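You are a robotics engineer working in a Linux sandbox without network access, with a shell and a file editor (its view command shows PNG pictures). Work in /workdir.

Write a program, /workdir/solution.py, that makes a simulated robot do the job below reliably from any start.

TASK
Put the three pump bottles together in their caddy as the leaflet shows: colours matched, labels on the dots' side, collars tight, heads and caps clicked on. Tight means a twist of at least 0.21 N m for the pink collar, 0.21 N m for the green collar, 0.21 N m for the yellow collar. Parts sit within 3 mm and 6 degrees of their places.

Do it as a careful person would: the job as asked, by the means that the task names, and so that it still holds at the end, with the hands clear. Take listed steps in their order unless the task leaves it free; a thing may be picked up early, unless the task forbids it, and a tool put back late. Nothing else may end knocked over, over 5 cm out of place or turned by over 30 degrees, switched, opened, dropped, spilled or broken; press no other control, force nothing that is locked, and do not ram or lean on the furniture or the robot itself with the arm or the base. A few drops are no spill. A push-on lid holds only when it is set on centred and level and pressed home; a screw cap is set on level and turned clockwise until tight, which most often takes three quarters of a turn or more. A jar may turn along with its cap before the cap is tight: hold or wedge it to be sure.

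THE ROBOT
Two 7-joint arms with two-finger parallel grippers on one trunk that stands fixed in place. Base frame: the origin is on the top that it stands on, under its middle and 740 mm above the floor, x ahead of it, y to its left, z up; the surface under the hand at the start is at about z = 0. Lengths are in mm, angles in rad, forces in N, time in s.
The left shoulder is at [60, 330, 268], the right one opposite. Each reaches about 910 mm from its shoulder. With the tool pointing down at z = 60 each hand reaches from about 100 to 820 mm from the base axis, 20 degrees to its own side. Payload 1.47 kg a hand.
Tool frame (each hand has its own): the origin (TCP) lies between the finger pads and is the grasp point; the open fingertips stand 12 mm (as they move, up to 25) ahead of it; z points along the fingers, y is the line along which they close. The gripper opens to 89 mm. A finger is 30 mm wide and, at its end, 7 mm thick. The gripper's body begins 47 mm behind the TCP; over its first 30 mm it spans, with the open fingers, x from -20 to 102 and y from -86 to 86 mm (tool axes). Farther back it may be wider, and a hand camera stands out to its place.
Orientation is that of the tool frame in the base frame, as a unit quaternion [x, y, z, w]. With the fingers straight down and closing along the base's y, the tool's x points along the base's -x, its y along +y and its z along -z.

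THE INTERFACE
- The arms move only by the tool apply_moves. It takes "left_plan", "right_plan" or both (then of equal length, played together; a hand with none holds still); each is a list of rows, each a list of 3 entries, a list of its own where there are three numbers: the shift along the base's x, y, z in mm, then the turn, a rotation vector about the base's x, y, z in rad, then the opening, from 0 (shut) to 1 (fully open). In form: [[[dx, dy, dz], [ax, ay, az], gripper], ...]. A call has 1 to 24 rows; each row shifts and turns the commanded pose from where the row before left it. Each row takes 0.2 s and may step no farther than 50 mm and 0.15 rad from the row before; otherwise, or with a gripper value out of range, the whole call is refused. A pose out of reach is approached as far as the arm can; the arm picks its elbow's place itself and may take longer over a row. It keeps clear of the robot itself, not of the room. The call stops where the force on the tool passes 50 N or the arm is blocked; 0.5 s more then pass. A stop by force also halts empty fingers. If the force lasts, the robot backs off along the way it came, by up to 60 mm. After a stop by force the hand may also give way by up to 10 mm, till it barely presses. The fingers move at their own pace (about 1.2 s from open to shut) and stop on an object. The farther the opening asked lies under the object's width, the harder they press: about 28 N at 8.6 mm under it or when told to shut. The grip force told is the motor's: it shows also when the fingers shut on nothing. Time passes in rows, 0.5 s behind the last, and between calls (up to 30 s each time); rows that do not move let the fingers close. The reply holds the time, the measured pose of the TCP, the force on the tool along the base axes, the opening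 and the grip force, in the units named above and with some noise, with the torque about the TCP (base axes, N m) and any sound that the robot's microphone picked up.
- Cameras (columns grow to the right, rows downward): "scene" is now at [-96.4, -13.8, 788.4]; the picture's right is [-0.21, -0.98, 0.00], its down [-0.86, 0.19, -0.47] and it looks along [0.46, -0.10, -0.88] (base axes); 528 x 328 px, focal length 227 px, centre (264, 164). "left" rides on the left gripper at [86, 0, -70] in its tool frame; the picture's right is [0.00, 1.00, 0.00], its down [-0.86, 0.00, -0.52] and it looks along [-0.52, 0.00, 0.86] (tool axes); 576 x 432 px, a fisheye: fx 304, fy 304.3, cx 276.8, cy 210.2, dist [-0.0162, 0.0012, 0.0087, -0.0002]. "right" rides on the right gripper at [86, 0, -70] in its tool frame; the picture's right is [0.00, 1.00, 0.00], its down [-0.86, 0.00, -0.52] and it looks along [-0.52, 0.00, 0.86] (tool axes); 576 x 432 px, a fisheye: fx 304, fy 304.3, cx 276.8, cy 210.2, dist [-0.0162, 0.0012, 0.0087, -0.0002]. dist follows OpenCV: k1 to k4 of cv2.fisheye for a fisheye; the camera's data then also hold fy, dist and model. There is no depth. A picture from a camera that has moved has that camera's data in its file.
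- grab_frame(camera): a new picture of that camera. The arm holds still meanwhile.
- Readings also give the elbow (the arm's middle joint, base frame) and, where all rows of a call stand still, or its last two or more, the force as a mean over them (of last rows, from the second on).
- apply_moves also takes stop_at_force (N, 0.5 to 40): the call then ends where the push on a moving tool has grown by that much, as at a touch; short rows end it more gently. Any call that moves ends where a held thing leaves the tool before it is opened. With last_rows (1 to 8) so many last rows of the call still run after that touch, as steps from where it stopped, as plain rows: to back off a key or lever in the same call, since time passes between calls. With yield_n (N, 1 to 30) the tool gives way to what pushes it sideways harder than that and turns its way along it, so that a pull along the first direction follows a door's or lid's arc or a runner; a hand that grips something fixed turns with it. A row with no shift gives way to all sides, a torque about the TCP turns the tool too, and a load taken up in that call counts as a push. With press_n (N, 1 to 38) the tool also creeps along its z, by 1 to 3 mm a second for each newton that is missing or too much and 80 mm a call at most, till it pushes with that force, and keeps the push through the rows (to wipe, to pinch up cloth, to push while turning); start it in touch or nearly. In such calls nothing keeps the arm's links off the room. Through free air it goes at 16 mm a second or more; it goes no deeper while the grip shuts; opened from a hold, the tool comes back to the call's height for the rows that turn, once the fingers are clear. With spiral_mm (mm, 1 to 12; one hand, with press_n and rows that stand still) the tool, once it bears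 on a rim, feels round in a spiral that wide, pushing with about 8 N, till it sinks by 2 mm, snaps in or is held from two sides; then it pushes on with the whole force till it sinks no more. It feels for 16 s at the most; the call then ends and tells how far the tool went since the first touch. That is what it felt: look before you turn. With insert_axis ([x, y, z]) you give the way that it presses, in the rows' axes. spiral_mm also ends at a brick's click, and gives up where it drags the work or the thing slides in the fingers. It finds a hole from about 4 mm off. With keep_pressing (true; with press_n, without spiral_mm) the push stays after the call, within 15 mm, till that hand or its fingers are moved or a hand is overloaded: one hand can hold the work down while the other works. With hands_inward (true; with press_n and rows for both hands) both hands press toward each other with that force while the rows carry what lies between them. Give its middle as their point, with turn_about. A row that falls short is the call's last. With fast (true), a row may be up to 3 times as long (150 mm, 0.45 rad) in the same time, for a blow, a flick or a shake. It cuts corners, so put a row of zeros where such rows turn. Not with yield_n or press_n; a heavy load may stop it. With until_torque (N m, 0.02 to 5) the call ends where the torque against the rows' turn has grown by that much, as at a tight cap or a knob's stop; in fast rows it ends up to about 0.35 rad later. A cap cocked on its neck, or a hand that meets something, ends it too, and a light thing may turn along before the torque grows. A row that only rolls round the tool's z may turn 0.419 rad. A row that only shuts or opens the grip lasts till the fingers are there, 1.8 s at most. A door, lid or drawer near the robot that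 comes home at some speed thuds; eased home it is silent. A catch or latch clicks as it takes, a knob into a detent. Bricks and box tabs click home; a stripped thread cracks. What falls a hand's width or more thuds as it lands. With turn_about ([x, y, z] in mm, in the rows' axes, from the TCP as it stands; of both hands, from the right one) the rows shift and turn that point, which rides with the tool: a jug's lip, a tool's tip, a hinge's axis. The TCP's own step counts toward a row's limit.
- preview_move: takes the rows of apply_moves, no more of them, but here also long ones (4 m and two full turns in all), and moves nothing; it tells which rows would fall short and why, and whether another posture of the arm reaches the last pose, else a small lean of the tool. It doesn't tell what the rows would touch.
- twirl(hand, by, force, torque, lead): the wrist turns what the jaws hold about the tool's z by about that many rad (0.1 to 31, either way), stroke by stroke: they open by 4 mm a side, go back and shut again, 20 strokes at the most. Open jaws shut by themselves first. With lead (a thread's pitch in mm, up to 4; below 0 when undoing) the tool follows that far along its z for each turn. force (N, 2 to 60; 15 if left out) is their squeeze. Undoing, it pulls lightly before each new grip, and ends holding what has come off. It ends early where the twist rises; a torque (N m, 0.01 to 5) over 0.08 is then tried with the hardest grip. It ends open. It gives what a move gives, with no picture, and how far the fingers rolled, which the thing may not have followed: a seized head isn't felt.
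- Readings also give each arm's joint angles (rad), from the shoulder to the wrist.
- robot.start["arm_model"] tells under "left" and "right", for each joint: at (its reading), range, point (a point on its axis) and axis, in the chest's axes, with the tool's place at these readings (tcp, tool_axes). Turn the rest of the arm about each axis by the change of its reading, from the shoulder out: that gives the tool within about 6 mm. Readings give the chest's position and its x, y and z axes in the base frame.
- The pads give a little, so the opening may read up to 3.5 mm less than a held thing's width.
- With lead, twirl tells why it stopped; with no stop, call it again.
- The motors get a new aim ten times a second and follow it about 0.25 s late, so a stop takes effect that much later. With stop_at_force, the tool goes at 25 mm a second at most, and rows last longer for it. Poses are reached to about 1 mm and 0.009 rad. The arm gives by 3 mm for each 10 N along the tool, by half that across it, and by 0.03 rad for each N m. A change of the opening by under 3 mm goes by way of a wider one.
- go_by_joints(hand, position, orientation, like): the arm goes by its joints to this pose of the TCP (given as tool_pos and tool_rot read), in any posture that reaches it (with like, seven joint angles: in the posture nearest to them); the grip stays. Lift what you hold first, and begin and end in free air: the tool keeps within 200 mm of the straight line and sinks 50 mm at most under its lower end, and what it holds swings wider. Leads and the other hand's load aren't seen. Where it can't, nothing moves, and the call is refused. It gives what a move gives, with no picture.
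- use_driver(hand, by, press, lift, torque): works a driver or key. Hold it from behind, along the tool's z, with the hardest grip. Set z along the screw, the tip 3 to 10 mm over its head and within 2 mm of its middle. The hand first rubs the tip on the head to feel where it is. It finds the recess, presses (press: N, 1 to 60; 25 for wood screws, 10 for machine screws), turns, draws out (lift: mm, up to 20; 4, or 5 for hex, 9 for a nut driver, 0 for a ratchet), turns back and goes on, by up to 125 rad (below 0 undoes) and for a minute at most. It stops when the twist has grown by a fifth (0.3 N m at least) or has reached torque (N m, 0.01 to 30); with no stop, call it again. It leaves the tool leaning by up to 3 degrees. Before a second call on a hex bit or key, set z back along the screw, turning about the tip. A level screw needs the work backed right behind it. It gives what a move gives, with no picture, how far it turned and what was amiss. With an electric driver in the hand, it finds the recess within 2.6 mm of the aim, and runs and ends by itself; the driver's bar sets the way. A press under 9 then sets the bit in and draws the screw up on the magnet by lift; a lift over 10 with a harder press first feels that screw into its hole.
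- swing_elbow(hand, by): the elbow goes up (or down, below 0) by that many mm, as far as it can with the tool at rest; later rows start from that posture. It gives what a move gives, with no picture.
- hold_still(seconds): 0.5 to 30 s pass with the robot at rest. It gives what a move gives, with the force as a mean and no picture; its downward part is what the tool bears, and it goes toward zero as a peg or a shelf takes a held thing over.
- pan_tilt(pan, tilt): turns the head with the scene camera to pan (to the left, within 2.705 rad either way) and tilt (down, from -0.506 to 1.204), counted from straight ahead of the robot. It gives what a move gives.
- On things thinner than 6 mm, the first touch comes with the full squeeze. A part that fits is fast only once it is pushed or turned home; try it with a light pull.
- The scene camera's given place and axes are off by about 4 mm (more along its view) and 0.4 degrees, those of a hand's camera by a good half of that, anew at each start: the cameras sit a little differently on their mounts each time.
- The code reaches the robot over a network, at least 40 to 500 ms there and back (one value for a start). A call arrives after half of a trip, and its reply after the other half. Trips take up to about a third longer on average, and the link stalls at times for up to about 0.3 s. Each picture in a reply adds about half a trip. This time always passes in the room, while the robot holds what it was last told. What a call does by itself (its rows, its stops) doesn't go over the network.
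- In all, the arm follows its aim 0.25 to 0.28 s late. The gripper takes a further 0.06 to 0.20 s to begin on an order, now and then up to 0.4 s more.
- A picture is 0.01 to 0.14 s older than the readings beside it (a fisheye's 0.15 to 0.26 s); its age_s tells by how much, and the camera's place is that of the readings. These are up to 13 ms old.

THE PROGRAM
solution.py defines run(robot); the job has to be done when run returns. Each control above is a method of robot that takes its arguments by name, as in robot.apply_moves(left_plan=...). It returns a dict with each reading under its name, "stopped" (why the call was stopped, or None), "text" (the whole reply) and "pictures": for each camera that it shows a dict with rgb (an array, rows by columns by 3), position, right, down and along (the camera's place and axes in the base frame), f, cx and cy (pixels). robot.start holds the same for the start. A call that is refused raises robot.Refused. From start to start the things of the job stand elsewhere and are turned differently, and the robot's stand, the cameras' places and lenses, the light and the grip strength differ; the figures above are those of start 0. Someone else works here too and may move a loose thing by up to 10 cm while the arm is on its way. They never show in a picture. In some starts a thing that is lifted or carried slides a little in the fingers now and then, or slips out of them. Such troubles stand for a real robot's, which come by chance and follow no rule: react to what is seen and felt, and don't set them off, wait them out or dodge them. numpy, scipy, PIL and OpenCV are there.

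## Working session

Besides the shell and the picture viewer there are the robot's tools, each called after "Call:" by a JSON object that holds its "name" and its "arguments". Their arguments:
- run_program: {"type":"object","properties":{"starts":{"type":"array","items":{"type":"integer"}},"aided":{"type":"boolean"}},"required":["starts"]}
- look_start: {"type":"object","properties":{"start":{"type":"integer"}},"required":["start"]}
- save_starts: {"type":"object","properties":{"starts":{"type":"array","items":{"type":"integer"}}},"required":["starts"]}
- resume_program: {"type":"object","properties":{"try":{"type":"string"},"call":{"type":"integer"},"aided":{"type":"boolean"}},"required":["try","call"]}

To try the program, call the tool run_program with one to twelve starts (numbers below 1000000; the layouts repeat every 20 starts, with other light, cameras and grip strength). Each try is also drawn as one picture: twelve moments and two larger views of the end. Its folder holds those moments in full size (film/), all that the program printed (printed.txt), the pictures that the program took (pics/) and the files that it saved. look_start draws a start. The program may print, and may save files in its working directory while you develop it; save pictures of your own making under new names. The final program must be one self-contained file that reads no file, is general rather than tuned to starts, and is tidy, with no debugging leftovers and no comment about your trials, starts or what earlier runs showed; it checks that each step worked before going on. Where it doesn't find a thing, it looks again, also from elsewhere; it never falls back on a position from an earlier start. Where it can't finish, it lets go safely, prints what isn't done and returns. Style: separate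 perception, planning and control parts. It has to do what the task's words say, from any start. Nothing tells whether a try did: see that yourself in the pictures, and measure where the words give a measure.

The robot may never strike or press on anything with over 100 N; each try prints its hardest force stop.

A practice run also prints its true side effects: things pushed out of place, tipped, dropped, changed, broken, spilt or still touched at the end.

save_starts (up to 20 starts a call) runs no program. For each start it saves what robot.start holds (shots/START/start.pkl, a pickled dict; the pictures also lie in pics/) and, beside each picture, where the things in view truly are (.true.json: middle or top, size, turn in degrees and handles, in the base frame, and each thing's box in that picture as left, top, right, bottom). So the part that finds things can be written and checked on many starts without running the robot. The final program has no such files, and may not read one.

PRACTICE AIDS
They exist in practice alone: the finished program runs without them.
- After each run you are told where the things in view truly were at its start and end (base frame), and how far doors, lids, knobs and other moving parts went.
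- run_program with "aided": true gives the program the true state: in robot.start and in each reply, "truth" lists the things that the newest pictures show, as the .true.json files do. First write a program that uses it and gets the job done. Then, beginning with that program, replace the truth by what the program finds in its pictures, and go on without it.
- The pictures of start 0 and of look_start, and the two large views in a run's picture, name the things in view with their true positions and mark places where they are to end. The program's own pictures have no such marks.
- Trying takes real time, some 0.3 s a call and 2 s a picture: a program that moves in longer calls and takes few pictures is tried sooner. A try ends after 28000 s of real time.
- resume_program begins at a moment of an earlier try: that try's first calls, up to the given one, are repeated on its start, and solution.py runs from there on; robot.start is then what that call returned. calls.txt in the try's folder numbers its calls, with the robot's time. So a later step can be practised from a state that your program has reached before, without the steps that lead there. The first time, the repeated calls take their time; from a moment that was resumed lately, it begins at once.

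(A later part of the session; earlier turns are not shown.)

```bash
cd /workdir; cat build.sh; cat dev.py; cat src/a_geometry.py src/b_models.py
```

```text
cd /workdir; cat src/[a-f]_*.py > solution.py; [ "$1" = final ] || cat dev.py >> solution.py; python3 -m py_compile solution.py && wc -l solution.py


# ---- DEV HOOKS ----
import pickle, time, traceback, os, sys
np.set_printoptions(precision=1, suppress=True, linewidth=250)
cv2.setNumThreads(1)
_LOG = open('log.txt', 'w'); _CL = open('calls.log', 'w')
_TN = {'bottle': 'bottle', 'pump': 'pump', 'collar': 'collar', 'head': 'pump head', 'cap': 'travel cap'}
_S = {'t': 0, 'n': 0, 'truth': {}, 'job': None}
def log(*a): print(f"{_S['t']:.0f}s #{_S['n']}", *a, file=_LOG, flush=True)
_print = print
def print(*a, **k):
    if 'file' not in k: log('PRINT', *a)
    _print(*a, **k)
def _centre(kind, pose):
    return to_outer(pose, {'bottle': [0, 0, 53], 'pump': [0, 0, -33.5], 'collar': [0, 0, 9], 'head': [0, -3, 7.5], 'cap': [0, 0, 32], 'caddy': [0, 0, 20]}[kind])
def _truth(th): return _S['truth'].get((th.colour + ' ' + _TN[th.kind]) if th.colour else 'bottle caddy')
def _err(th, pose=None):
    pose = th.pose if pose is None else pose; t = _truth(th)
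    if pose is None: return 'LOST' + (f' true {t["centre"]}' if t else '')
    if t is None: return f'{_centre(th.kind, pose)} tilt {np.degrees(tilt_of(pose)):.0f}'
    y = f" yaw{np.degrees(wrap(heading(pose[:3, 0]) - np.radians(t['yaw']))):+.0f}" if th.kind in ('bottle', 'head', 'caddy') and t['tilt'] < 5 else ''
    return f"err{_centre(th.kind, pose) - t['centre']} tilt {t['tilt']}{np.degrees(tilt_of(pose)) - t['tilt']:+.0f}{y}"
class _Proxy:
    def __init__(s, robot):
        s.robot, s.start, s.Refused = robot, dict(robot.start), robot.Refused
        s.out = None; s.note('start', {}, s.start)
    def note(s, name, kw, r):
        _S['t'] = r.get('time_s', _S['t'])
        job = _S['job']; held = job and job.hands.load and _truth(job.hands.load.part)
        for t in r.get('truth') or []:
            old = _S['truth'].get(t['name'])
            if old and 'centre' in t and old is not held and (norm(np.subtract(t['centre'], old['centre'])) > 3 or abs(t.get('tilt', 0) - old.get('tilt', 0)) > 5):
                log('TRUTH MOVE', t['name'], old['centre'], old['yaw'], old.get('tilt'), '->', t['centre'], t['yaw'], t.get('tilt'))
            _S['truth'][t['name']] = t
        h = kw.get('hand') or kw.get('camera') or ('left' if 'left_plan' in kw else 'right')
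        rows = kw.get(h + '_plan'); held = job and job.hands.load and _truth(job.hands.load.part)
        extra = {k: v for k, v in r.items() if not k.startswith(('left_', 'right_', 'chest', 'head', 'stopped in')) and v is not None and k not in ('text', 'truth', 'pictures', 'time_s', 'arm_model', 'taken') and 'joints allow' not in k}
        if extra.get('stopped'): extra['stopped'] = extra['stopped'].split('; the commanded')[0].replace('the force on the tool changed by as much as was asked', 'FORCE')
        if h + '_tool_pos' in r:
            T = make_pose(r[h + '_tool_pos'], Rotation.from_quat(r[h + '_tool_rot']).as_matrix())
            _print(_S['n'], _S['t'], name[:5], h[0], f'{len(rows)}x{np.sum([x[0] for x in rows], 0)}' if rows else '', {k: v for k, v in kw.items() if k[:4] in ('stop', 'pres', 'by', 'unti')} or '',
                   r[h + '_tool_pos'], f'y{heading(T[:3, 1]) - math.pi / 2:.2f} t{tool_tilt(T):.2f}', 'F', r[h + '_wrist_force'], 'M', r[h + '_moment'], 'w', r[h + '_grip_width'], extra or '',
                   np.round(r[h + '_joint angles'], 2).tolist() if name == 'go_by_joints' or extra.get('stopped') else '', f"held {to_inner(T, held['centre'])} {held['tilt']}" if held else '', file=_CL, flush=True)
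        if extra.get('heard') not in (None, 'snap'): log('HEARD', extra['heard'])
        if s.out:
            rec = dict(r); rec['pictures'] = {c: dict(p, rgb=None) for c, p in (r.get('pictures') or {}).items()} if name == 'grab_frame' else {}
            pickle.dump((name, kw, rec), s.out); s.out.flush()
    def __getattr__(s, name):
        def call(**kw):
            r = getattr(s.robot, name)(**kw); _S['n'] += 1; s.note(name, kw, r); return r
        return call
def _after(cls, name, text):
    f = getattr(cls, name)
    def g(self, *a, **k):
        t = time.process_time(); r = f(self, *a, **k); out = text(self, r, *a); t = time.process_time() - t
        if out: log(name, out, f'({t:.0f}s cpu)' if t > 3 else '')
        return r
    setattr(cls, name, g)
def _surveyed(job, r):
    return '\n   ' + '\n   '.join([f'caddy {_err(job.scene.caddy)} leaflet {job.scene.leaflet.pose is not None} boards {len(job.scene.boards)} rack {job.scene.rack.pose is not None}'] + [f'{p.name} LOST' for p in job.scene.parts.values() if p.pose is None])
_after(Job, 'survey', _surveyed)
_after(Scene, 'orient_caddy', lambda s, r: f'{r:.2f}')
_after(Scene, 'update', lambda s, r, p, first: f'{p.name} q{r.quality:.2f} lead{r.lead:.2f} since{p.since} {_err(p)}')
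_after(Planner, 'grasp', lambda s, r, p, *a: 'NONE' if r is None else f'{p.name} {r[0]} tilt{np.degrees(tool_tilt(p.pose @ inverse(r[1].hold))):.0f}>{"seat" if r[1].attitude is None else round(np.degrees(tool_tilt(r[1].attitude)))} open{r[1].opening:.0f}')
_after(Hands, 'pick', lambda s, r, h, p, g: f'w{s.load.grasp.width} {_err(p, s.rig.tool(h) @ s.load.grasp.hold)}')
_after(Scene, 'fit_hold', lambda s, r, p, tool, hold, view, spin: f'v{view.number} d{to_outer(r, p.shape.middle) - to_outer(hold, p.shape.middle)} {np.degrees(difference(r, hold)[1])} {_err(p, tool @ r)}')
_follow = Scene.follow
def _f(s, things, riders, views, *a, **k):
    th = things[0]; p = th.pose; r = _follow(s, things, riders, views, *a, **k)
    log('  follow', th.name, len(things), r, 'q', np.round([s.quality(t, views) for t in things], 2).tolist(), f'd{(th.pose - p)[:2, 3]} {_err(th)}'); return r
Scene.follow = _f
_after(Scene, 'is_raised', lambda s, r, b, *a: f"{r} {_err(b)}")
_feel = Hands.feel
def _g(s, goal, force, stride=5.0):
    load = s.load; r = _feel(s, goal, force, stride)
    if load.grasp.attitude is None and (r or stride < 5):
        log('  feel', force, 'touch' if r else 'free', 'h%.1f' % ((s.rig.tool(load.hand) @ load.grasp.hold)[2, 3] - SEAT_HEIGHTS[load.part.kind]), 'off', (s.rig.tool(load.hand) - goal)[:2, 3], 'snap' * s.rig.snapped)
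    return r
Hands.feel = _g
_after(Hands, 'screw_on', lambda s, r, t: f'{r} {_truth(s.load.part)}')
_install = Job.install
def _in(s, p):
    if not p.seated: _install(s, p); log('install', f'{p.name} seated={p.seated} {_err(p)}\n')
Job.install = _in
_run = run
_init = Job.__init__
def _i(s, robot): _init(s, robot); _S['job'] = s
Job.__init__ = _i
def run(robot):
    try: _run(_Proxy(robot))
    except Exception:
        log(traceback.format_exc()); _print(traceback.format_exc()[-600:])
    log('END cpu %.0f' % time.process_time())
_after(Scene, 'seat_offset', lambda s, r, p, v: f'{p.name} {r and np.array([r[0], np.degrees(r[1]), np.degrees(r[2])])} {_err(p, s.seat(p))}')
_after(Scene, 'label_score', lambda s, r, *a: f'{r:.2f}')
_after(Scene, 'still_there', lambda s, r, p, first: f'{p.name} {r} {_err(p)}' if r is False else '')
_after(Scene, 'find_furniture', lambda s, r: f'{r and r.name} table {s.table.ravel()}')
_after(Scene, 'find_set', lambda s, r, f: _err(s.caddy))
_after(Hands, 'look', lambda s, r, *a: '' if r else 'NO LOOK')
_after(Hands, 'turn_head', lambda s, r, *a: 'TURNED')
def _sb(s, text): Exception.__init__(s, text); log('SETBACK', text[:170])
Setback.__init__ = _sb
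_fh = Job.free_hand
def _fh2(s):
    if isinstance(sys.exc_info()[1], ValueError): log('VALUEERROR', traceback.format_exc())
    _fh(s)
Job.free_hand = _fh2
_after(Planner, 'gets_hemmed_in', lambda s, r, p: f'{p.name} {r}')
import json
_deliver = Hands.deliver
def _dl(s):
    load = s.load
    state = dict(hand=load.hand, key=[load.part.kind, load.part.colour], joints=s.rig.joints(load.hand).tolist(), tool=s.rig.tool(load.hand).tolist(), hold=load.grasp.hold.tolist(), width=load.grasp.width,
                 opening=load.grasp.opening, attitude=None if load.grasp.attitude is None else load.grasp.attitude.tolist(), table=s.scene.table.tolist(), planned=_S.get('planned'),
                 things={t.name: (t.pose.tolist(), t.seated) for t in s.scene.things()}, boards=[b.pose.tolist() for b in s.scene.boards])
    try: return _deliver(s)
    except Setback as e:
        if 'no clear way' in str(e): open(f'deliver_{_S["n"]}.txt', 'w').write(json.dumps(state))
        raise
Hands.deliver = _dl
_pg = Planner.grasp
def _pg2(s, p, *a, **k):
    r = _pg(s, p, *a, **k)
    if r: _S['planned'] = [p.pose.tolist(), r[1].hold.tolist(), r[1].width]
    return r
Planner.grasp = _pg2
_fhold = Scene.fit_hold
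def _fq(s, p, tool, hold, view, spin):
    r = _fhold(s, p, tool, hold, view, spin); log('  holdq', p.kind, '%.2f' % s.quality(p.at(tool @ r), [view])); return r
Scene.fit_hold = _fq
"""Puts three pump bottles together in their caddy.

The file has six parts: geometry, models, perception, planning, control and the job.
Lengths are in mm, angles in rad, forces in N. A pose is a 4 x 4 matrix in the base frame.
"""
import contextlib
import copy
import functools
import heapq
import itertools
import math
from collections import namedtuple

import cv2
import numpy as np
from scipy import ndimage
from scipy.spatial.transform import Rotation

# ======================================================================================
# Geometry
# ======================================================================================

X, Y, Z = np.eye(3)
TAU = 2 * math.pi


def turn(vector):
    """The rotation matrix of a rotation vector."""
    return cv2.Rodrigues(np.asarray(vector, float))[0]


def turn_vector(matrix):
    """The rotation vector of a rotation matrix."""
    return cv2.Rodrigues(np.ascontiguousarray(matrix))[0].ravel()


def make_pose(position=(0, 0, 0), rotation=None):
    pose = np.eye(4)
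    pose[:3, 3] = position
    if rotation is not None:
        pose[:3, :3] = rotation
    return pose


def inverse(pose):
    return make_pose(-pose[:3, 3] @ pose[:3, :3], pose[:3, :3].T)


def to_outer(pose, points):
    """Points given in the pose's own frame, in the frame that the pose is given in."""
    return np.asarray(points) @ pose[:3, :3].T + pose[:3, 3]


def to_inner(pose, points):
    return (np.asarray(points) - pose[:3, 3]) @ pose[:3, :3]


def shifted(pose, shift):
    return make_pose(pose[:3, 3] + shift, pose[:3, :3])


def turned(pose, vector, pivot):
    """The pose turned by a rotation vector about a point."""
    rotation = turn(vector)
    return make_pose(pivot + rotation @ (pose[:3, 3] - pivot), rotation @ pose[:3, :3])


def difference(goal, start):
    """The shift and the rotation vector that lead from start to goal."""
    return goal[:3, 3] - start[:3, 3], turn_vector(goal[:3, :3] @ start[:3, :3].T)


def norm(vectors):
    return np.sqrt(np.square(vectors).sum(-1))


def unit(vectors):
    return vectors / (norm(vectors)[..., None] + 1e-12)


def wrap(angle):
    return (angle + math.pi) % TAU - math.pi


def heading(vector):
    return math.atan2(vector[1], vector[0])


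def level(angle):
    """The horizontal unit vector with that heading."""
    return np.array([math.cos(angle), math.sin(angle), 0.0])


def tilt_of(pose):
    """The angle between the pose's z axis and the vertical."""
    return math.acos(np.clip(pose[2, 2], -1, 1))


def circle(count):
    return np.arange(count) * TAU / count


def ring(radius, z, count=16):
    return np.array([radius * level(angle) + z * Z for angle in circle(count)])


def lattice(xs, ys, zs):
    """All combinations of the coordinates, as an array indexed by x, y, z."""
    return np.stack(np.meshgrid(xs, ys, zs, indexing="ij"), -1).astype(float)


def axes_along(z_axis):
    """A rotation matrix whose z axis points along the vector."""
    z_axis = unit(z_axis)
    x_axis = unit(np.cross(Y if abs(z_axis[1]) < 0.9 else X, z_axis))
    return np.column_stack([x_axis, np.cross(z_axis, x_axis), z_axis])


class Block:
    """A prism with rounded upright edges: a box, a cylinder or anything between."""

    def __init__(self, frame, half, radius=0.0, white=False):
        self.frame, self.half, self.radius, self.white = frame, np.array(half, float), radius, white

    def corners(self):
        return self.vertices(4)

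    def section(self, per_corner=7):
        """The corners of the cross-section, in order."""
        corners = []
        for quarter, signs in enumerate([(1, 1), (-1, 1), (-1, -1), (1, -1)]):
            for angle in (quarter + np.linspace(0, 1, per_corner if self.radius else 1)) * TAU / 4:
                corners.append(signs * (self.half[:2] - self.radius) + self.radius * level(angle)[:2])
        return np.array(corners)

    def vertices(self, per_corner=7):
        section = self.section(per_corner)
        ends = [np.column_stack([section, np.full(len(section), z)]) for z in (-self.half[2], self.half[2])]
        return to_outer(self.frame, np.vstack(ends))

    def surface(self, spacing):
        """Points that cover the block's faces and edges."""
        steps = [np.linspace(-half, half, math.ceil(2 * half / spacing) + 1) for half in self.half]
        points = lattice(*steps).reshape(-1, 3)
        points = points[(abs(points) >= self.half - 1e-6).any(1)]
        if self.radius:
            core = np.clip(points[:, :2], self.radius - self.half[:2], self.half[:2] - self.radius)
            out = points[:, :2] - core
            points[:, :2] = core + out * np.minimum(1, self.radius / (norm(out) + 1e-9))[:, None]
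        return to_outer(self.frame, points)


def box(xs, ys, zs, radius=0.0, frame=np.eye(4)):
    low, high = np.sort([xs, ys, zs], axis=1).T
    return Block(frame @ make_pose((low + high) / 2), (high - low) / 2, radius)


def rod(start, end, radius, white=False):
    start, end = np.array(start, float), np.array(end, float)
    frame = make_pose((start + end) / 2, axes_along(end - start))
    return Block(frame, (radius, radius, norm(end - start) / 2), radius, white)


def disc(radius, bottom, top, white=False):
    return rod(bottom * Z, top * Z, radius, white)


class Solid:
    """A set of blocks, packed for distance and line-of-sight tests."""

    SLABS = np.array([level(angle) for angle in circle(12)[:6]] + [Z])

    def __init__(self, frames, halves, radii):
        self.frames, self.halves, self.radii = frames, halves, radii

    @classmethod
    def of(cls, blocks):
        return cls(np.array([block.frame for block in blocks]).reshape(-1, 4, 4),
                   np.array([block.half for block in blocks]).reshape(-1, 3),
                   np.array([block.radius for block in blocks], float))

    @classmethod
    def union(cls, solids):
        solids = [NOTHING] + list(solids)
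        return cls(np.concatenate([solid.frames for solid in solids]),
                   np.concatenate([solid.halves for solid in solids]),
                   np.concatenate([solid.radii for solid in solids]))

    def at(self, pose):
        return Solid(pose @ self.frames, self.halves, self.radii)

    def only(self, choice):
        return Solid(self.frames[choice], self.halves[choice], self.radii[choice])

    def distance(self, points):
        """The signed distance of each point from the nearest block."""
        if not len(self.radii):
            return np.full(len(points), np.inf)
        out = abs((points - self.frames[:, None, :3, 3]) @ self.frames[:, :3, :3]) - self.halves[:, None]
        radii = self.radii[:, None]
        x, y, z = out[..., 0] + radii, out[..., 1] + radii, out[..., 2]
        side = np.hypot(np.maximum(x, 0), np.maximum(y, 0)) + np.minimum(np.maximum(x, y), 0) - radii
        return (np.hypot(np.maximum(side, 0), np.maximum(z, 0)) + np.minimum(np.maximum(side, z), 0)).min(0)

    def first_hit(self, eye, points, grow=0.0):
        """Where the sight line to each point first meets a block: 0 at the eye, 1 at the point."""
        rays = points - eye
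        misses = np.full(len(points), np.inf)
        if not len(points) or not len(self.radii):
            return misses
        middle = unit(rays.mean(0))
        spread = math.acos(np.clip((unit(rays) @ middle).min(), -1, 1))
        towards = self.frames[:, :3, 3] - eye
        sizes = (norm(self.halves) + abs(grow)) / norm(towards)
        sizes = np.where(sizes < 1, np.arcsin(np.minimum(sizes, 1)), math.pi)
        near = self.only(np.arccos(np.clip(unit(towards) @ middle, -1, 1)) < spread + sizes)
        if not len(near.radii):
            return misses
        rounding = near.radii[:, None] * [1, 1, 0]
        extents = (near.halves - rounding) @ abs(self.SLABS.T) + near.radii[:, None] * (1 - self.SLABS[:, 2])
        normals = near.frames[:, :3, :3] @ self.SLABS.T
        offsets = (near.frames[:, None, :3, 3] - eye) @ normals
        rates = 1 / (rays @ normals + 1e-9)
        middles, spans = offsets * rates, (extents[:, None] + grow) * abs(rates)
        enter, leave = (middles - spans).max(2), (middles + spans).min(2)
        return np.where((enter < leave) & (leave > 0), enter, np.inf).min(0)


NOTHING = Solid.of([])


# ======================================================================================
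# Models of the parts, the furniture and the robot
# ======================================================================================

COLOURS = ("pink", "green", "yellow")
STEPS = ("bottle", "pump", "collar", "head", "cap")
HANDS = ("left", "right")

# A part's z axis points up when it is assembled; labels, nozzles and the caddy's dots face its -y.
POCKETS = {"pink": -75.0, "green": 0.0, "yellow": 75.0}
SEAT_HEIGHTS = {"bottle": 10.0, "pump": 116.0, "collar": 103.0, "head": 136.5, "cap": 94.0}
CADDY_HEIGHT = 40.0
BOARD_HEIGHT = 8.0
RACK_HEIGHT = 116.0
LEAFLET_SHEET = make_pose((0, 0, 0), turn(Y * math.radians(30.3)))
RACK_PITCH = 70.0
TABLE_SIZE = np.array([800.0, 1400.0])
SIDE_WALL_GAP = 90.0  # from the table's right edge; the back wall stands at its far edge

# A mark tells poses with like outlines apart. Its score is gain * (layer - reference - threshold),
# with the reference taken at a second set of points if there is one.
Mark = namedtuple("Mark", "points normals layer gain threshold reference", defaults=[None])


class Shape:
    """What a kind of thing looks like, in its own frame."""

    def __init__(self, blocks, contours=None, tint=0.5, marks=(), spins=1, flips=False, spacing=3.0):
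        self.blocks = blocks
        self.solid = Solid.of(blocks)
        self.contours = contours or blocks
        self.contour_vertices = [block.vertices() for block in self.contours]
        self.tint = tint
        self.marks = marks
        self.middle = blocks[0].frame[:3, 3]
        self.vertices = np.vstack([block.corners for block in blocks])
        self.size = norm(self.vertices - self.middle).max()
        self.cloud = np.vstack([block.surface(spacing) for block in blocks])
        turns = [np.eye(4)] + [turned(np.eye(4), X * math.pi, self.middle)] * flips
        self.lookalikes = [flip @ make_pose(rotation=turn(Z * spin)) for flip in turns for spin in circle(spins)]


def square(half, zs, radius=0.0, x=0.0):
    return box((x - half, x + half), (-half, half), zs, radius)


def make_shapes():
    label = lattice([-10, 0, 10], [-23], [44, 56, 68]).reshape(-1, 3)
    nozzle = np.array([[0, -y, 11.5] for y in (11.5, 12.5, 13.5)])
    pockets = [square(23.75, (CADDY_HEIGHT, CADDY_HEIGHT), x=x) for x in POCKETS.values()]
    dots = [rod((x, -39, 20), (x, -37, 20), 6.0) for x in POCKETS.values()]
    return {
        "bottle": Shape([square(22.9, (0, 83), 5.0), disc(17.1, 83, 89), disc(11.05, 89, 106)],
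                        spins=4, flips=True,
                        marks=[Mark(label, -Y, "tint", -4.0, 0.25), Mark(ring(7, 100, 8), None, "tint", 8.0, 0.25)]),
        "pump": Shape([disc(6.5, 2.6, 17), disc(10.6, 0, 2.6), disc(5.6, -27, 0),
                       disc(2.85, 17, 29, white=True), disc(2.0, -96, -27, white=True)], spacing=2.5),
        "collar": Shape([disc(15.55, 0, 18)], flips=True,
                        marks=[Mark(ring(9.8, 18), Z, "luma", 3.0, -0.2, ring(13.8, 18)),
                               Mark(ring(9.8, 0), -Z, "luma", -3.0, -0.2, ring(13.8, 0))]),
        "head": Shape([disc(8.5, 0, 14.7), rod((0, -7, 11.5), (0, -14.3, 11.5), 2.4)], spins=24, flips=True,
                      marks=[Mark(nozzle, None, "tint", 4.0, 0.15),
                             Mark(ring(1.5, 15, 6), Z, "luma", 2.0, -0.25, ring(6.5, 15, 6)),
                             Mark(ring(1.5, 0, 6), -Z, "luma", -2.0, -0.25, ring(6.5, 0, 6))], spacing=2.5),
        "cap": Shape([disc(19.3, 0, 63), disc(20.0, 0, 8)], tint=0.2, flips=True,
                     marks=[Mark(ring(20, 4), ring(1, 0), "tint", 4.0, 0.0, ring(19.3, 16))]),
        "caddy": Shape([box((-114, 114), (-38, 38), (0, CADDY_HEIGHT), 12.0)] + dots, spacing=4.0,
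                       contours=[box((-114, 114), (-38, 38), (CADDY_HEIGHT, CADDY_HEIGHT), 12.0)] + pockets),
        "board": Shape([box((-120, 120), (-125, 125), (0, BOARD_HEIGHT), 10.0)], tint=0.17, spacing=5.0,
                       contours=[box((-120, 120), (-125, 125), (BOARD_HEIGHT, BOARD_HEIGHT), 10.0)]),
        "rack": Shape([box((-15, 15), (-102, 102), (108, RACK_HEIGHT))]
                      + [box((-17, 17), (side * 93, side * 103), (0, RACK_HEIGHT)) for side in (-1, 1)],
                      spacing=4.0),
        "leaflet": Shape([box((-2, 6), (-215, 215), (0, 310), frame=LEAFLET_SHEET),
                          box((0, 200), (-215, 215), (0, 6)), box((100, 200), (-215, 215), (0, 170))],
                         contours=[box((0, 0), (-210, 210), (7, 306), frame=LEAFLET_SHEET)], spacing=9.0),
        "post": Shape([disc(43, 0, 85), box((-130, 62), (-26, 26), (78, 104)),
                       rod((0, 0, 90), (-110, 0, 600), 27)], spacing=7.0),
    }


SHAPES = make_shapes()


class Thing:
    """Something on the table, with what is believed about it."""

    def __init__(self, kind, colour=None, pose=None):
        self.kind, self.colour, self.shape = kind, colour, SHAPES[kind]
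        self.name = f"{colour} {kind}" if colour else kind
        self.pose = pose
        self.since = 0  # the first view that shows it where it is now
        self.seated = False
        self.last_place = None  # where to look for it if its pose is not known

    def at(self, pose):
        return Thing(self.kind, self.colour, pose)

    @property
    def middle(self):
        return to_outer(self.pose, self.shape.middle)

    @property
    def solid(self):
        return self.shape.solid.at(self.pose)

    @property
    def cloud(self):
        return to_outer(self.pose, self.shape.cloud)


def other_hand(hand):
    return HANDS[1 - HANDS.index(hand)]


FULL_OPENING = 89.0
CAMERA_MOUNT = make_pose((85.65, 0, -70.25), turn(Y * -0.5433) @ turn(Z * math.pi / 2))
HAND_BODY = [box((-22, 22), (-45, 45), (-78, -47)), box((-38, 38), (-52, 52), (-150, -76), 30.0),
             box((-57, -30), (-18, 18), (-120, -77)), disc(48, -250, -150)]
HAND_CAMERA = [box((66, 107), (-18, 18), (-100, -57)), box((30, 90), (-18, 18), (-127, -82))]


def finger_angle(opening):
    return math.asin((opening / 2 - 9) / 55)


def tip_reach(opening):
    """How far the fingertips stand ahead of the tool's origin."""
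    return 55 * math.cos(finger_angle(opening)) - 29.9


def finger_blocks(opening):
    """The fingers and their knuckles, in the tool frame."""
    inner, tip, angle = opening / 2, tip_reach(opening), finger_angle(opening) + 0.42
    knuckle = np.array([35 + 50 * math.sin(angle), -91 + 50 * math.cos(angle)])
    blocks = []
    for side in (-1, 1):
        blocks.append(box((-15, 15), (side * inner, side * (inner + 9)), (tip - 8, tip)))
        blocks.append(box((-15, 15), (side * inner, side * (inner + 12.5)), (tip - 46, tip - 8)))
        for start, end in (((inner + 11, tip - 46), knuckle), ((35, -91), knuckle)):
            ends = np.array([[0, side * start[0], start[1]], [0, side * end[0], end[1]]])
            along = unit(ends[1] - ends[0])
            frame = make_pose(ends.mean(0), np.column_stack([X, np.cross(along, X), along]))
            blocks.append(Block(frame, (17, 9, norm(ends[1] - ends[0]) / 2 + 7)))
    return blocks


class Kinematics:
    """One arm's joints, as a product of turns about their axes."""

    LINK_RADIUS = 52.0

    def __init__(self, model, chest):
        self.zero = np.array(model["at"])
        self.limits = np.array(model["range"])
        self.limits[3, 1] += 0.1  # with its elbow folded shut, the arm gains a little by swinging it aside
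        self.points = to_outer(chest, model["point"])
        self.axes = unit(np.array(model["axis"]) @ chest[:3, :3].T)
        tool_axes = Rotation.from_matrix(np.array(model["tool_axes"]).T).as_matrix()
        self.tool = chest @ make_pose(model["tcp"], tool_axes)
        self.base = self.points[0] * [1, 1, 0]
        self.cross = np.cross(np.eye(3), self.axes[:, None])

    def forward(self, joints):
        """The tool's pose, and a point on each joint's axis with that axis."""
        angles = (joints - self.zero)[:, None, None]
        turns = np.eye(3) + np.sin(angles) * self.cross + (1 - np.cos(angles)) * (self.cross @ self.cross)
        links = np.tile(np.eye(4), (7, 1, 1))
        links[:, :3, :3] = turns
        links[:, :3, 3] = self.points - (turns @ self.points[:, :, None])[..., 0]
        for index in range(1, 7):
            links[index] = links[index - 1] @ links[index]
        points = (links[:, :3, :3] @ self.points[:, :, None])[..., 0] + links[:, :3, 3]
        return links[6] @ self.tool, points, (links[:, :3, :3] @ self.axes[:, :, None])[..., 0]

    def follow(self, joints, goal, rounds=4, untwist=False):
        """The joints that reach the goal with the least motion, as the arm picks them, or None."""
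        joints = np.array(joints, float)
        for _ in range(rounds + 1):
            tool, points, axes = self.forward(joints)
            shift, rotation = difference(goal, tool)
            error = np.concatenate([shift / 300, rotation])
            twist = np.zeros(7)
            twist[2] = -0.5 * joints[2] * untwist
            if norm(error) < 0.003 and abs(twist[2]) < 0.02:
                return joints
            levers = (tool[:3, 3] - points) / 300
            speeds = axes[:, [1, 2, 0]] * levers[:, [2, 0, 1]] - axes[:, [2, 0, 1]] * levers[:, [1, 2, 0]]
            jacobian = np.hstack([speeds, axes]).T
            error = error * min(1, 0.4 / (norm(error) + 1e-9)) - jacobian @ twist
            joints += twist + jacobian.T @ np.linalg.solve(jacobian @ jacobian.T + 1e-4 * np.eye(6), error)
        return None

    def natural(self, goal):
        """The joints for a pose with the tool pointing down and the elbow up, or None."""
        bearing = heading(goal[:3, 3] - self.base)
        roll = wrap(bearing - heading(goal[:3, 0]))
        joints = self.follow([bearing * self.axes[0, 2], 0, 0, 2, 0, 1.3, roll], goal, 25, untwist=True)
        if joints is None:
            return None
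        joints[6] = wrap(joints[6])
        return joints if self.slack(joints) > 0.1 else None

    def slack(self, joints):
        """How far the joints are from their nearest limit."""
        return min((joints - self.limits[:, 0]).min(), (self.limits[:, 1] - joints).min())

    def spine(self, joints):
        """Points along the middle of the arm, from its foot to above the wrist."""
        tool, points, _ = self.forward(joints)
        return np.array([self.base, points[1], points[3], points[5], to_outer(tool, -Z * 240)])

    def blocks(self, joints):
        spine = self.spine(joints)
        links = [rod(start, end, self.LINK_RADIUS) for start, end in zip(spine, spine[1:])]
        return links + [rod(self.base, self.base + Z * 14, 64)]

    def foot_room(self):
        """The room round the arm's foot that the robot keeps its hands out of."""
        tiers = [(0, 0, 14, 67), (18, 14, 24, 58), (18, 24, 95, 67), (0, 95, 330, 76)]
        return [rod(self.base + [ahead, 0, bottom], self.base + [ahead, 0, top], radius)
                for ahead, bottom, top, radius in tiers]

    def room(self, joints):
        """The room round the whole arm that the robot keeps the other arm out of."""
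        spine = self.spine(joints)
        links = [rod(start, end, 100) for start, end in zip(spine[1:], spine[2:])]
        return self.foot_room() + [rod(self.base + Z * 195, self.base + Z * 340, 133)] + links
```

```bash
cd /workdir; sed -n 1,460p src/c_perception.py
```

```text
# ======================================================================================
# Perception
# ======================================================================================

EDGE_BIAS = 0.4  # px by which a coloured outline shows inside its true place
EDGE_NOISE = 0.45  # px
NO_MATCH, FAIR_FIT, GOOD_FIT = 0.22, 0.38, 0.52  # shares of an outline that lie on edges in the pictures

# What is expected of a pose: it is near the anchor, with these spreads of shift and turn along the axes.
Prior = namedtuple("Prior", "anchor axes spread")
Edges = namedtuple("Edges", "points normals offsets expected")
# quality is the share of an outline that lies on edges, lead tells how surely the part's sides are told
# apart, and merit ranks rival fits.
Fit = namedtuple("Fit", "merit quality lead pose")
NO_FIT = Fit(0.0, 0.0, 0.0, None)
# By how much a part stands above its seat, leans, and is turned about the vertical.
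Offset = namedtuple("Offset", "height lean turn")


def layer(logs, name):
    """Brightness or the strength of a colour, from log RGB values relative to the table's."""
    if name == "luma":
        return logs.mean(-1)
    red, blue = logs[..., 0] - logs[..., 1], logs[..., 2] - logs[..., 1]
    if name == "pink":
        return np.maximum(0.88 * red + 0.47 * blue, 0)
    if name == "green":
        return np.maximum(-0.9 * red - 0.2 * blue, 0)
    if name == "yellow":
        return np.maximum(-0.9 * blue - 1.35 * abs(red), 0)
    return np.clip(0.55 * red - 0.83 * blue, 0, 0.25)


class Camera:
    """What is learnt about a hand's camera: how it sits on its mount, and the table's colour in it."""

    def __init__(self):
        self.offset = np.eye(4)
        self.balance(np.full(3, 110.0))

    def balance(self, table_colour):
        levels = np.arange(256)[:, None, None] / table_colour
        self.logs = np.log(0.92 * levels + 0.08).astype(np.float32)


class View:
    """A picture from a hand's camera, with the robot's shape when it was taken."""

    def __init__(self, picture, camera, robot_solid, number):
        self.image = np.ascontiguousarray(picture["rgb"], np.uint8)
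        self.camera, self.robot_solid, self.number = camera, robot_solid, number
        axes = np.column_stack([picture["right"], picture["down"], picture["along"]])
        self.told_pose = make_pose(picture["position"], Rotation.from_matrix(axes).as_matrix())
        self.focal = np.array([picture["f"], picture["fy"]])
        self.centre = np.array([picture["cx"], picture["cy"]])
        self.distortion = np.append(np.asarray(picture["dist"])[::-1], 1.0)

    @property
    def pose(self):
        return self.told_pose @ self.camera.offset

    @property
    def eye(self):
        return self.pose[:3, 3]

    def project(self, points):
        """The pixels of the points, and which of them fall into the usable part of the picture."""
        local = to_inner(self.pose, points)
        radius = np.hypot(local[..., 0], local[..., 1]) + 1e-9
        angle = np.arctan2(radius, local[..., 2])
        scale = angle * np.polyval(self.distortion, np.minimum(angle, 1.3) ** 2) / radius
        pixels = local[..., :2] * scale[..., None] * self.focal + self.centre
        inside = (abs(pixels - [288, 193]) < [282, 187]).all(-1) & (angle < 1.0)
        return pixels, inside

    def rays(self, pixels):
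        flat = (pixels - self.centre) / self.focal
        radius = norm(flat) + 1e-9
        angle = radius
        for _ in range(5):
            angle = radius / np.polyval(self.distortion, angle ** 2)
        local = np.concatenate([flat * (np.sin(angle) / radius)[..., None], np.cos(angle)[..., None]], -1)
        return local @ self.pose[:3, :3].T

    def colours(self, pixels):
        """RGB values at a two-dimensional array of pixels."""
        return cv2.remap(self.image, pixels.astype(np.float32), None, cv2.INTER_LINEAR)

    def layer(self, name, colours=None):
        return layer(cv2.LUT(self.image if colours is None else colours, self.camera.logs), name)

    def free_pixels(self, solid):
        """A coarse mask of the pixels that do not show the solid."""
        height, width = self.image.shape[:2]
        columns, rows = np.meshgrid(np.arange(4, width, 8), np.arange(4, height, 8))
        ends = self.eye + self.rays(np.column_stack([columns.ravel(), rows.ravel()]))
        free = np.isinf(solid.first_hit(self.eye, ends, 2.0)).reshape(rows.shape)
        return cv2.resize(free.astype(np.float32), (width, height))

    def cover(self, things):
        """A mask of the pixels that the things take up."""
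        mask = np.zeros(self.image.shape[:2], np.uint8)
        for thing in things:
            for block in thing.shape.blocks:
                pixels, inside = self.project(to_outer(thing.pose, block.corners))
                if inside.any():
                    cv2.fillConvexPoly(mask, cv2.convexHull(pixels.round().astype(np.int32)), 1)
        return cv2.dilate(mask, np.ones((5, 5), np.uint8)) > 0


def vote(evidence, points, doubt=0.6):
    """The weighted mean of image values at the points, over (view, values, weights) triples."""
    total, weight = np.zeros(points.shape[:-1]), np.full(points.shape[:-1], doubt)
    for view, values, weights in evidence:
        pixels, inside = view.project(points)
        columns, rows = (pixels[inside] + 0.5).astype(int).T
        total[inside] += values[rows, columns] * weights[rows, columns]
        weight[inside] += weights[rows, columns]
    return total / weight


def peaks(scores, count, spacing):
    """The indices of the highest local maxima."""
    indices = np.argwhere(scores >= ndimage.maximum_filter(scores, spacing))
    return [tuple(index) for index in indices[np.argsort(-scores[tuple(indices.T)])[:count]]]


# ---- Outlines and edges --------------------------------------------------------------

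def outline(thing, view):
    """Points on the thing's outline, their outward normals, which are white, and which have it behind them."""
    shape, eye = thing.shape, to_inner(thing.pose, view.eye)
    axes = axes_along(shape.middle - eye)
    step = np.clip(shape.size * view.focal[0] / norm(shape.middle - eye) / 16, 1.5, 5)
    points, tangents, white, backed = [], [], [], []
    for block, vertices in zip(shape.contours, shape.contour_vertices):
        flat = (vertices - eye) @ axes
        flat = flat[:, :2] / np.maximum(flat[:, 2:], 20) * view.focal[0]
        starts = cv2.convexHull(flat.astype(np.float32), returnPoints=False)[:, 0]
        ends = np.roll(starts, -1)
        lengths = norm(flat[ends] - flat[starts]) + 1e-9
        marks = np.arange(0, lengths.sum(), step)
        sides = np.minimum(np.searchsorted(lengths.cumsum(), marks, "right"), len(starts) - 1)
        along = vertices[ends[sides]] - vertices[starts[sides]]
        found = vertices[ends[sides]] - along * ((lengths.cumsum()[sides] - marks) / lengths[sides])[:, None]
        hits = np.full(len(found), np.inf)
        if shape.contours is shape.blocks and len(shape.blocks) > 1:
            others = shape.solid.only([not other.white and other is not block for other in shape.blocks])
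            hits = others.first_hit(eye, found, -0.8 if block.white else 0.2)
        keep = hits > 0.999 if block.white else np.isinf(hits)
        points.append(found[keep])
        tangents.append(along[keep])
        white.append(np.full(keep.sum(), block.white))
        backed.append(np.isfinite(hits[keep]))
    points = np.vstack(points)
    normals = unit(np.cross(np.vstack(tangents), points - eye))
    return to_outer(thing.pose, points), normals @ thing.pose[:3, :3].T, np.concatenate(white), np.concatenate(backed)


def find_edges(thing, view, others, twins, reach):
    """Looks for the thing's outline within reach (px) of where it is expected.

    Points behind other things are left out. White points count only against the thing's own colour,
    coloured ones only against anything else.
    The normals come back scaled to px per mm, the offsets in px.
    """
    points, normals, white, backed = outline(thing, view)
    eye = view.eye
    pixels, usable = view.project(points)
    usable &= others.first_hit(eye, points, 0.5) > 1
    usable &= view.robot_solid.first_hit(eye, points, 0.5) > 1
    if white.any():
        backed |= np.isfinite(twins.first_hit(eye, points, -0.8))
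    usable &= np.where(white, backed, np.isinf(twins.first_hit(eye, points, 0.8)))
    points, normals, white, pixels = points[usable], normals[usable], white[usable], pixels[usable]
    if not len(points):
        return Edges(points, normals, np.zeros(0), 0)
    scale = view.focal[0] / norm(points - eye)
    outward = view.project(points + normals / scale[:, None])[0] - pixels
    steps = np.arange(-reach - 4, reach + 4.1, 0.5)
    colours = view.colours(pixels[:, None] + steps[:, None] * outward[:, None])
    if thing.colour:
        values = view.layer(thing.colour, colours) * np.where(white, -0.6, 1)[:, None]
        contrast = (values[:, 3:-13] + values[:, 5:-11] - values[:, 11:-5] - values[:, 13:-3]) / 2
        least = 0.35 * thing.shape.tint * np.where(white, 0.4, 1)
    else:
        values = view.layer("luma", colours)
        contrast, least = abs(values[:, 6:-10] - values[:, 10:-6]), 0.07
    best = (contrast * (1 - 0.4 * (steps[8:-8] / reach) ** 2)).argmax(1)
    rows = np.arange(len(points))
    window = colours[rows[:, None], best[:, None] + np.arange(2, 15)].astype(float)
    inner, outer = window[:, :2].mean(1), window[:, -2:].mean(1)
    step = inner - outer
    share = ((window - outer[:, None]) * step[:, None]).sum(2) / (norm(step)[:, None] ** 2 + 1e-6)
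    fine = (np.clip(share, -0.2, 1.2)[:, 1:-1].sum(1) - 5.5) * 0.5
    found = (contrast[rows, best] > least) & (abs(fine) < 1.6) & (norm(step) > 7)
    offsets = steps[best + 8] + fine + (EDGE_BIAS * ~white if thing.colour else 0)
    return Edges(points[found], (normals * scale[:, None])[found], offsets[found], len(points))


def edge_weights(edges, thing):
    """How much each edge counts; many points on one outline are not independent."""
    weight = min(1, thing.shape.size ** 0.5 * 4 / max(edges.expected, 1)) / EDGE_NOISE ** 2
    return np.full(len(edges.offsets), weight)


def edge_slopes(edges, pivot):
    """How the edges' places change with a shift and a turn about the pivot."""
    return np.hstack([edges.normals, np.cross(edges.points - pivot, edges.normals)])


def robust_step(slopes, offsets, weights, stiffness, pull, tolerance):
    """Weighted least squares with a prior, giving way to outliers."""
    step = np.zeros(len(pull))
    for _ in range(4):
        weighted = slopes.T * weights / (1 + ((offsets - slopes @ step) / tolerance) ** 2) ** 2
        step = np.linalg.solve(weighted @ slopes + stiffness, weighted @ offsets + stiffness @ pull)
    return step


def loose_prior(pose, shift=15.0, angle=0.3):
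    return Prior(pose, np.eye(3), [shift] * 3 + [angle] * 3)


def upright_prior(pose):
    """The prior for something that stands on the table."""
    anchor = make_pose(pose[:3, 3] * [1, 1, 0], turn(Z * heading(pose[:3, 0])))
    return Prior(anchor, np.eye(3), [15, 15, 0.1, 0.002, 0.002, 0.3])


# ---- Candidate poses -----------------------------------------------------------------

def trial_rotations(kind):
    """Ways that a part may stand, lean or lie, grouped by tilt."""
    spins = circle(24)[:6] if kind == "bottle" else [0]
    groups = [[turn(Z * spin) for spin in spins]]
    sectors = circle(24).reshape(2, 4, 3).swapaxes(0, 1)
    for tilts, ways in [([25, 47, 68], circle(24))] + [([90], sector) for sector in sectors]:
        groups.append([turn(Z * way) @ turn(Y * math.radians(tilt)) for tilt in tilts for way in ways.flat])
    return groups


def template(shape, step):
    """Points inside and just outside the coloured blocks, relative to the middle, with their weights."""
    solid = shape.solid.only([not block.white for block in shape.blocks])
    span = np.arange(-80, 80, step)
    points = lattice(span, span, span).reshape(-1, 3)
    distances = solid.distance(points + shape.middle)
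    pick = np.random.default_rng(0).permutation
    core = pick(points[(distances < -1) & (distances > -3 * step)])[:120]
    shell = pick(points[(distances > step) & (distances < 2.6 * step)])[:120]
    return np.vstack([core, shell]), np.repeat([1 / len(core), -0.7 / len(shell)], [len(core), len(shell)])


def match_template(evidence, thing, place, supports):
    """The best poses near a place, one for each group of tilts, from where the colour fills space."""
    shape = thing.shape
    step, roam = (4.0, 7) if shape.size > 30 and thing.kind != "pump" else (2.5, 5)
    points, weights = template(shape, step)
    reach = math.ceil(norm(points).max() / step) + 1
    trials = [[(rotation, support - ((shape.vertices - shape.middle) @ rotation[2]).min())
               for rotation in group for support in supports(rotation)] for group in trial_rotations(thing.kind)]
    heights = [height for group in trials for _, height in group]
    span = np.arange(-reach - roam, reach + roam + 1) * step
    levels = np.arange(min(heights) - reach * step, max(heights) + (reach + 1) * step, step)
    volume = vote(evidence, lattice(place[0] + span, place[1] + span, levels))
    strides = np.array(volume.strides) // volume.itemsize
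    shifts = lattice(np.arange(-roam, roam + 1), np.arange(-roam, roam + 1), [0]).reshape(-1, 3)
    bases = ((shifts + [reach + roam, reach + roam, 0]) @ strides).astype(int)
    matches = []
    for group in filter(None, trials):
        best = []
        for rotation, height in group:
            cells = np.round((points @ rotation.T + (height - levels[0]) * Z) / step).astype(int) @ strides
            scores = volume.ravel()[bases[:, None] + cells] @ weights
            middle = [place[0], place[1], height] + shifts[scores.argmax()] * step
            best.append((scores.max(), make_pose(middle - rotation @ shape.middle, rotation)))
        matches.append(max(best, key=lambda match: match[0]))
    return matches


def triangulate_features(views):
    """Points in space at which the pictures show the same small pattern."""
    detector, matcher = cv2.SIFT_create(700, contrastThreshold=0.02), cv2.BFMatcher()
    features = []
    for view in views:
        spots, codes = detector.detectAndCompute(cv2.cvtColor(view.image, cv2.COLOR_RGB2GRAY), None)
        if len(spots) > 10:
            features.append((view.eye, view.rays(np.array([spot.pt for spot in spots])), codes))
    points = [np.zeros((0, 3))]
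    for (eye_a, rays_a, codes_a), (eye_b, rays_b, codes_b) in itertools.combinations(features, 2):
        pairs = [(first.queryIdx, first.trainIdx) for first, second in matcher.knnMatch(codes_a, codes_b, 2)
                 if first.distance < 0.8 * second.distance]
        if not pairs:
            continue
        a, b = rays_a[[pair[0] for pair in pairs]], rays_b[[pair[1] for pair in pairs]]
        across = np.cross(a, b)
        range_a = (np.cross(eye_b - eye_a, b) * across).sum(1) / (norm(across) ** 2 + 1e-9)
        gap = abs(unit(across) @ (eye_b - eye_a))
        points.append((eye_a + a * range_a[:, None])[(gap < 4) & (range_a > 100) & (norm(across) > 0.15)])
    return np.vstack(points)


# ---- The scene -----------------------------------------------------------------------

class Scene:
    """Everything on the table, kept up to date from the hand cameras' pictures."""

    def __init__(self):
        self.cameras = {hand: Camera() for hand in HANDS}
        self.views = []
        self.view_count = 0
        self.table = np.array([[-50.0, -700.0], [630.0, 500.0]])  # opposite corners, cautious till measured
        self.caddy = Thing("caddy")
        self.parts = {(kind, colour): Thing(kind, colour) for kind in STEPS for colour in COLOURS}
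        self.boards = []
        self.leaflet, self.rack = Thing("leaflet"), Thing("rack")
        self.post = Thing("post", pose=np.eye(4))

    def add_view(self, hand, picture, robot_solid):
        view = View(picture, self.cameras[hand], robot_solid, self.view_count)
        self.views = self.views[-44:] + [view]
        self.view_count += 1
        return view

    def table_grid(self, step, z, margin=10.0):
        (near, right), (far, left) = self.table + [[margin], [-margin]]
        return lattice(np.arange(near, far, step), np.arange(right, left, step), [z])[:, :, 0]

    def walls(self):
        """The x of the back wall and the y of the side wall, on the safe side."""
        return self.table[1, 0] - 8, self.table[0, 1] - SIDE_WALL_GAP + 8

    def things(self, without=()):
        """All things whose place is known, except the boards."""
        things = [self.caddy, self.leaflet, self.rack, self.post, *self.parts.values()]
        names = [thing.name for thing in without]
        return [thing for thing in things if thing.pose is not None and thing.name not in names]

    def moved(self, thing, pose):
        """Notes that the earlier pictures no longer hold for the thing."""
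        thing.pose, thing.since = pose, self.view_count

    def lose(self, part, place):
        """Notes that the part has to be looked for, beginning at the place."""
        self.moved(part, None)
        part.last_place = place

    def seat(self, part):
        """The part's pose in the finished set, centred on what it goes onto."""
        seat = self.caddy.pose @ make_pose((POCKETS[part.colour], 0, SEAT_HEIGHTS[part.kind]))
        base = self.parts["pump" if part.kind == "head" else "bottle", part.colour]
        if base.seated and base is not part:
            seat[:2, 3] = base.pose[:2, 3]
        return seat

    def loose_parts(self):
        return [part for part in self.parts.values() if part.pose is not None and not part.seated]

    def foresee(self, part):
        """A copy of the scene in which the parts that come before this one are seated."""
        future = copy.copy(self)
        future.parts = {key: copy.copy(each) for key, each in self.parts.items()}
        for each in itertools.takewhile(lambda each: each.name != part.name, future.parts.values()):
            each.pose, each.seated = future.seat(each), True
        return future

    def views_of(self, thing, count=6):
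        """The nearest pictures that show the thing where it is now."""
        middle = thing.middle
        views = [view for view in self.views if view.number >= thing.since and view.project(middle)[1]]
        return sorted(views, key=lambda view: norm(view.eye - middle))[:count]

    def supports(self, place):
        """The heights of the surfaces on which something near the place may rest."""
        outside = min(((abs(to_inner(board.pose, place)) - board.shape.blocks[0].half)[:2].max()
                       for board in self.boards), default=math.inf)
        heights = [0.0] * int(outside > -30) + [BOARD_HEIGHT] * int(outside < 30)
        if self.caddy.pose is not None and self.caddy.solid.distance(place[None] * [1, 1, 0])[0] < 5:
            heights += [SEAT_HEIGHTS["bottle"], CADDY_HEIGHT]
        return heights

    # -- Fitting outlines to edges

    def edges(self, thing, views, reach):
        others = self.things([thing])
        twins = Solid.union(other.solid for other in others if thing.colour and other.colour == thing.colour)
        boards = [board.shape.solid.at(shifted(board.pose, Z * -1.5)) for board in self.boards]
        solid = Solid.union([other.solid for other in others] + boards)
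        return [find_edges(thing, view, solid, twins, reach) for view in views]

    def fit(self, jobs, reaches, calibrate=False):
        """Moves things, and if asked the cameras too, till their outlines lie on edges in the pictures.

        Each job is a thing with its views and its prior.
        """
        cameras = list(self.cameras.values()) if calibrate else []
        size = 6 * (len(jobs) + len(cameras))
        for reach in reaches:
            stiffness, pull, rows = np.zeros((size, size)), np.zeros(size), []
            for index, (thing, views, prior) in enumerate(jobs):
                own = slice(6 * index, 6 * index + 6)
                axes = np.kron(np.eye(2), prior.axes)
                stiffness[own, own] = axes / np.square(prior.spread) @ axes.T
                pull[own] = np.concatenate([to_outer(prior.anchor, thing.shape.middle) - thing.middle,
                                            difference(prior.anchor, thing.pose)[1]])
                for view, edges in zip(views, self.edges(thing, views, reach)):
                    slopes = np.zeros((len(edges.offsets), size))
                    slopes[:, own] = edge_slopes(edges, thing.middle)
                    if calibrate:
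                        start = 6 * (len(jobs) + cameras.index(view.camera))
                        to_camera = np.kron(np.eye(2), view.pose[:3, :3])
                        slopes[:, start:start + 6] = -edge_slopes(edges, view.eye) @ to_camera
                    rows.append((slopes, edges.offsets, edge_weights(edges, thing)))
            for index, camera in enumerate(cameras, len(jobs)):
                own = slice(6 * index, 6 * index + 6)
                stiffness[own, own] = np.diag(np.repeat([3.0, 0.005], 3) ** -2)
                pull[own] = np.concatenate(difference(np.eye(4), camera.offset))
            if not rows:
                return
            step = robust_step(*map(np.concatenate, zip(*rows)), stiffness, pull, 0.5 + reach / 2).reshape(-1, 6)
            for (thing, _, _), change in zip(jobs, step):
                thing.pose = shifted(turned(thing.pose, change[3:], thing.middle), change[:3])
            for camera, change in zip(cameras, step[len(jobs):]):
                camera.offset = camera.offset @ make_pose(change[:3], turn(change[3:]))

    def quality(self, thing, views):
        """The share of the thing's visible outline that lies on edges in the pictures."""
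        edges = self.edges(thing, views, 3)
        on_edge = sum(np.exp(-(each.offsets / 1.3) ** 2).sum() for each in edges)
        return on_edge / (sum(each.expected for each in edges) + 5)

    def mark_score(self, thing, pose, views, marks=None):
        """How well the pictures show labels, nozzles, rims and holes where this pose puts them."""
        others = Solid.union(other.solid for other in self.things([thing]))
        body = thing.shape.solid.only([0]).at(pose)
        score = 0.0
        for mark in marks or thing.shape.marks:
            name = thing.colour if mark.layer == "tint" else mark.layer
            points = to_outer(pose, mark.points)
            total, weight = 0.0, 0.04
            for view in views:
                pixels, seen = view.project(points)
                towards = view.eye - points
                if mark.normals is None:
                    weights = np.isinf(body.first_hit(view.eye, points, 1.5)) * 1.0
                else:
                    weights = np.maximum((mark.normals @ pose[:3, :3].T * unit(towards)).sum(1) - 0.2, 0)
                weights *= seen * (250 / norm(towards)) ** 2
                if not weights.any():
                    continue
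                weights *= Solid.union([others, view.robot_solid]).first_hit(view.eye, points) > 1
                values = view.layer(name, view.colours(pixels[None]))[0]
                if mark.reference is not None:
                    reference = view.project(to_outer(pose, mark.reference))[0]
                    values = values - view.layer(name, view.colours(reference[None]))[0]
                total += (weights * np.clip(values - mark.threshold, -0.25, 0.25)).mean()
                weight += weights.mean()
```

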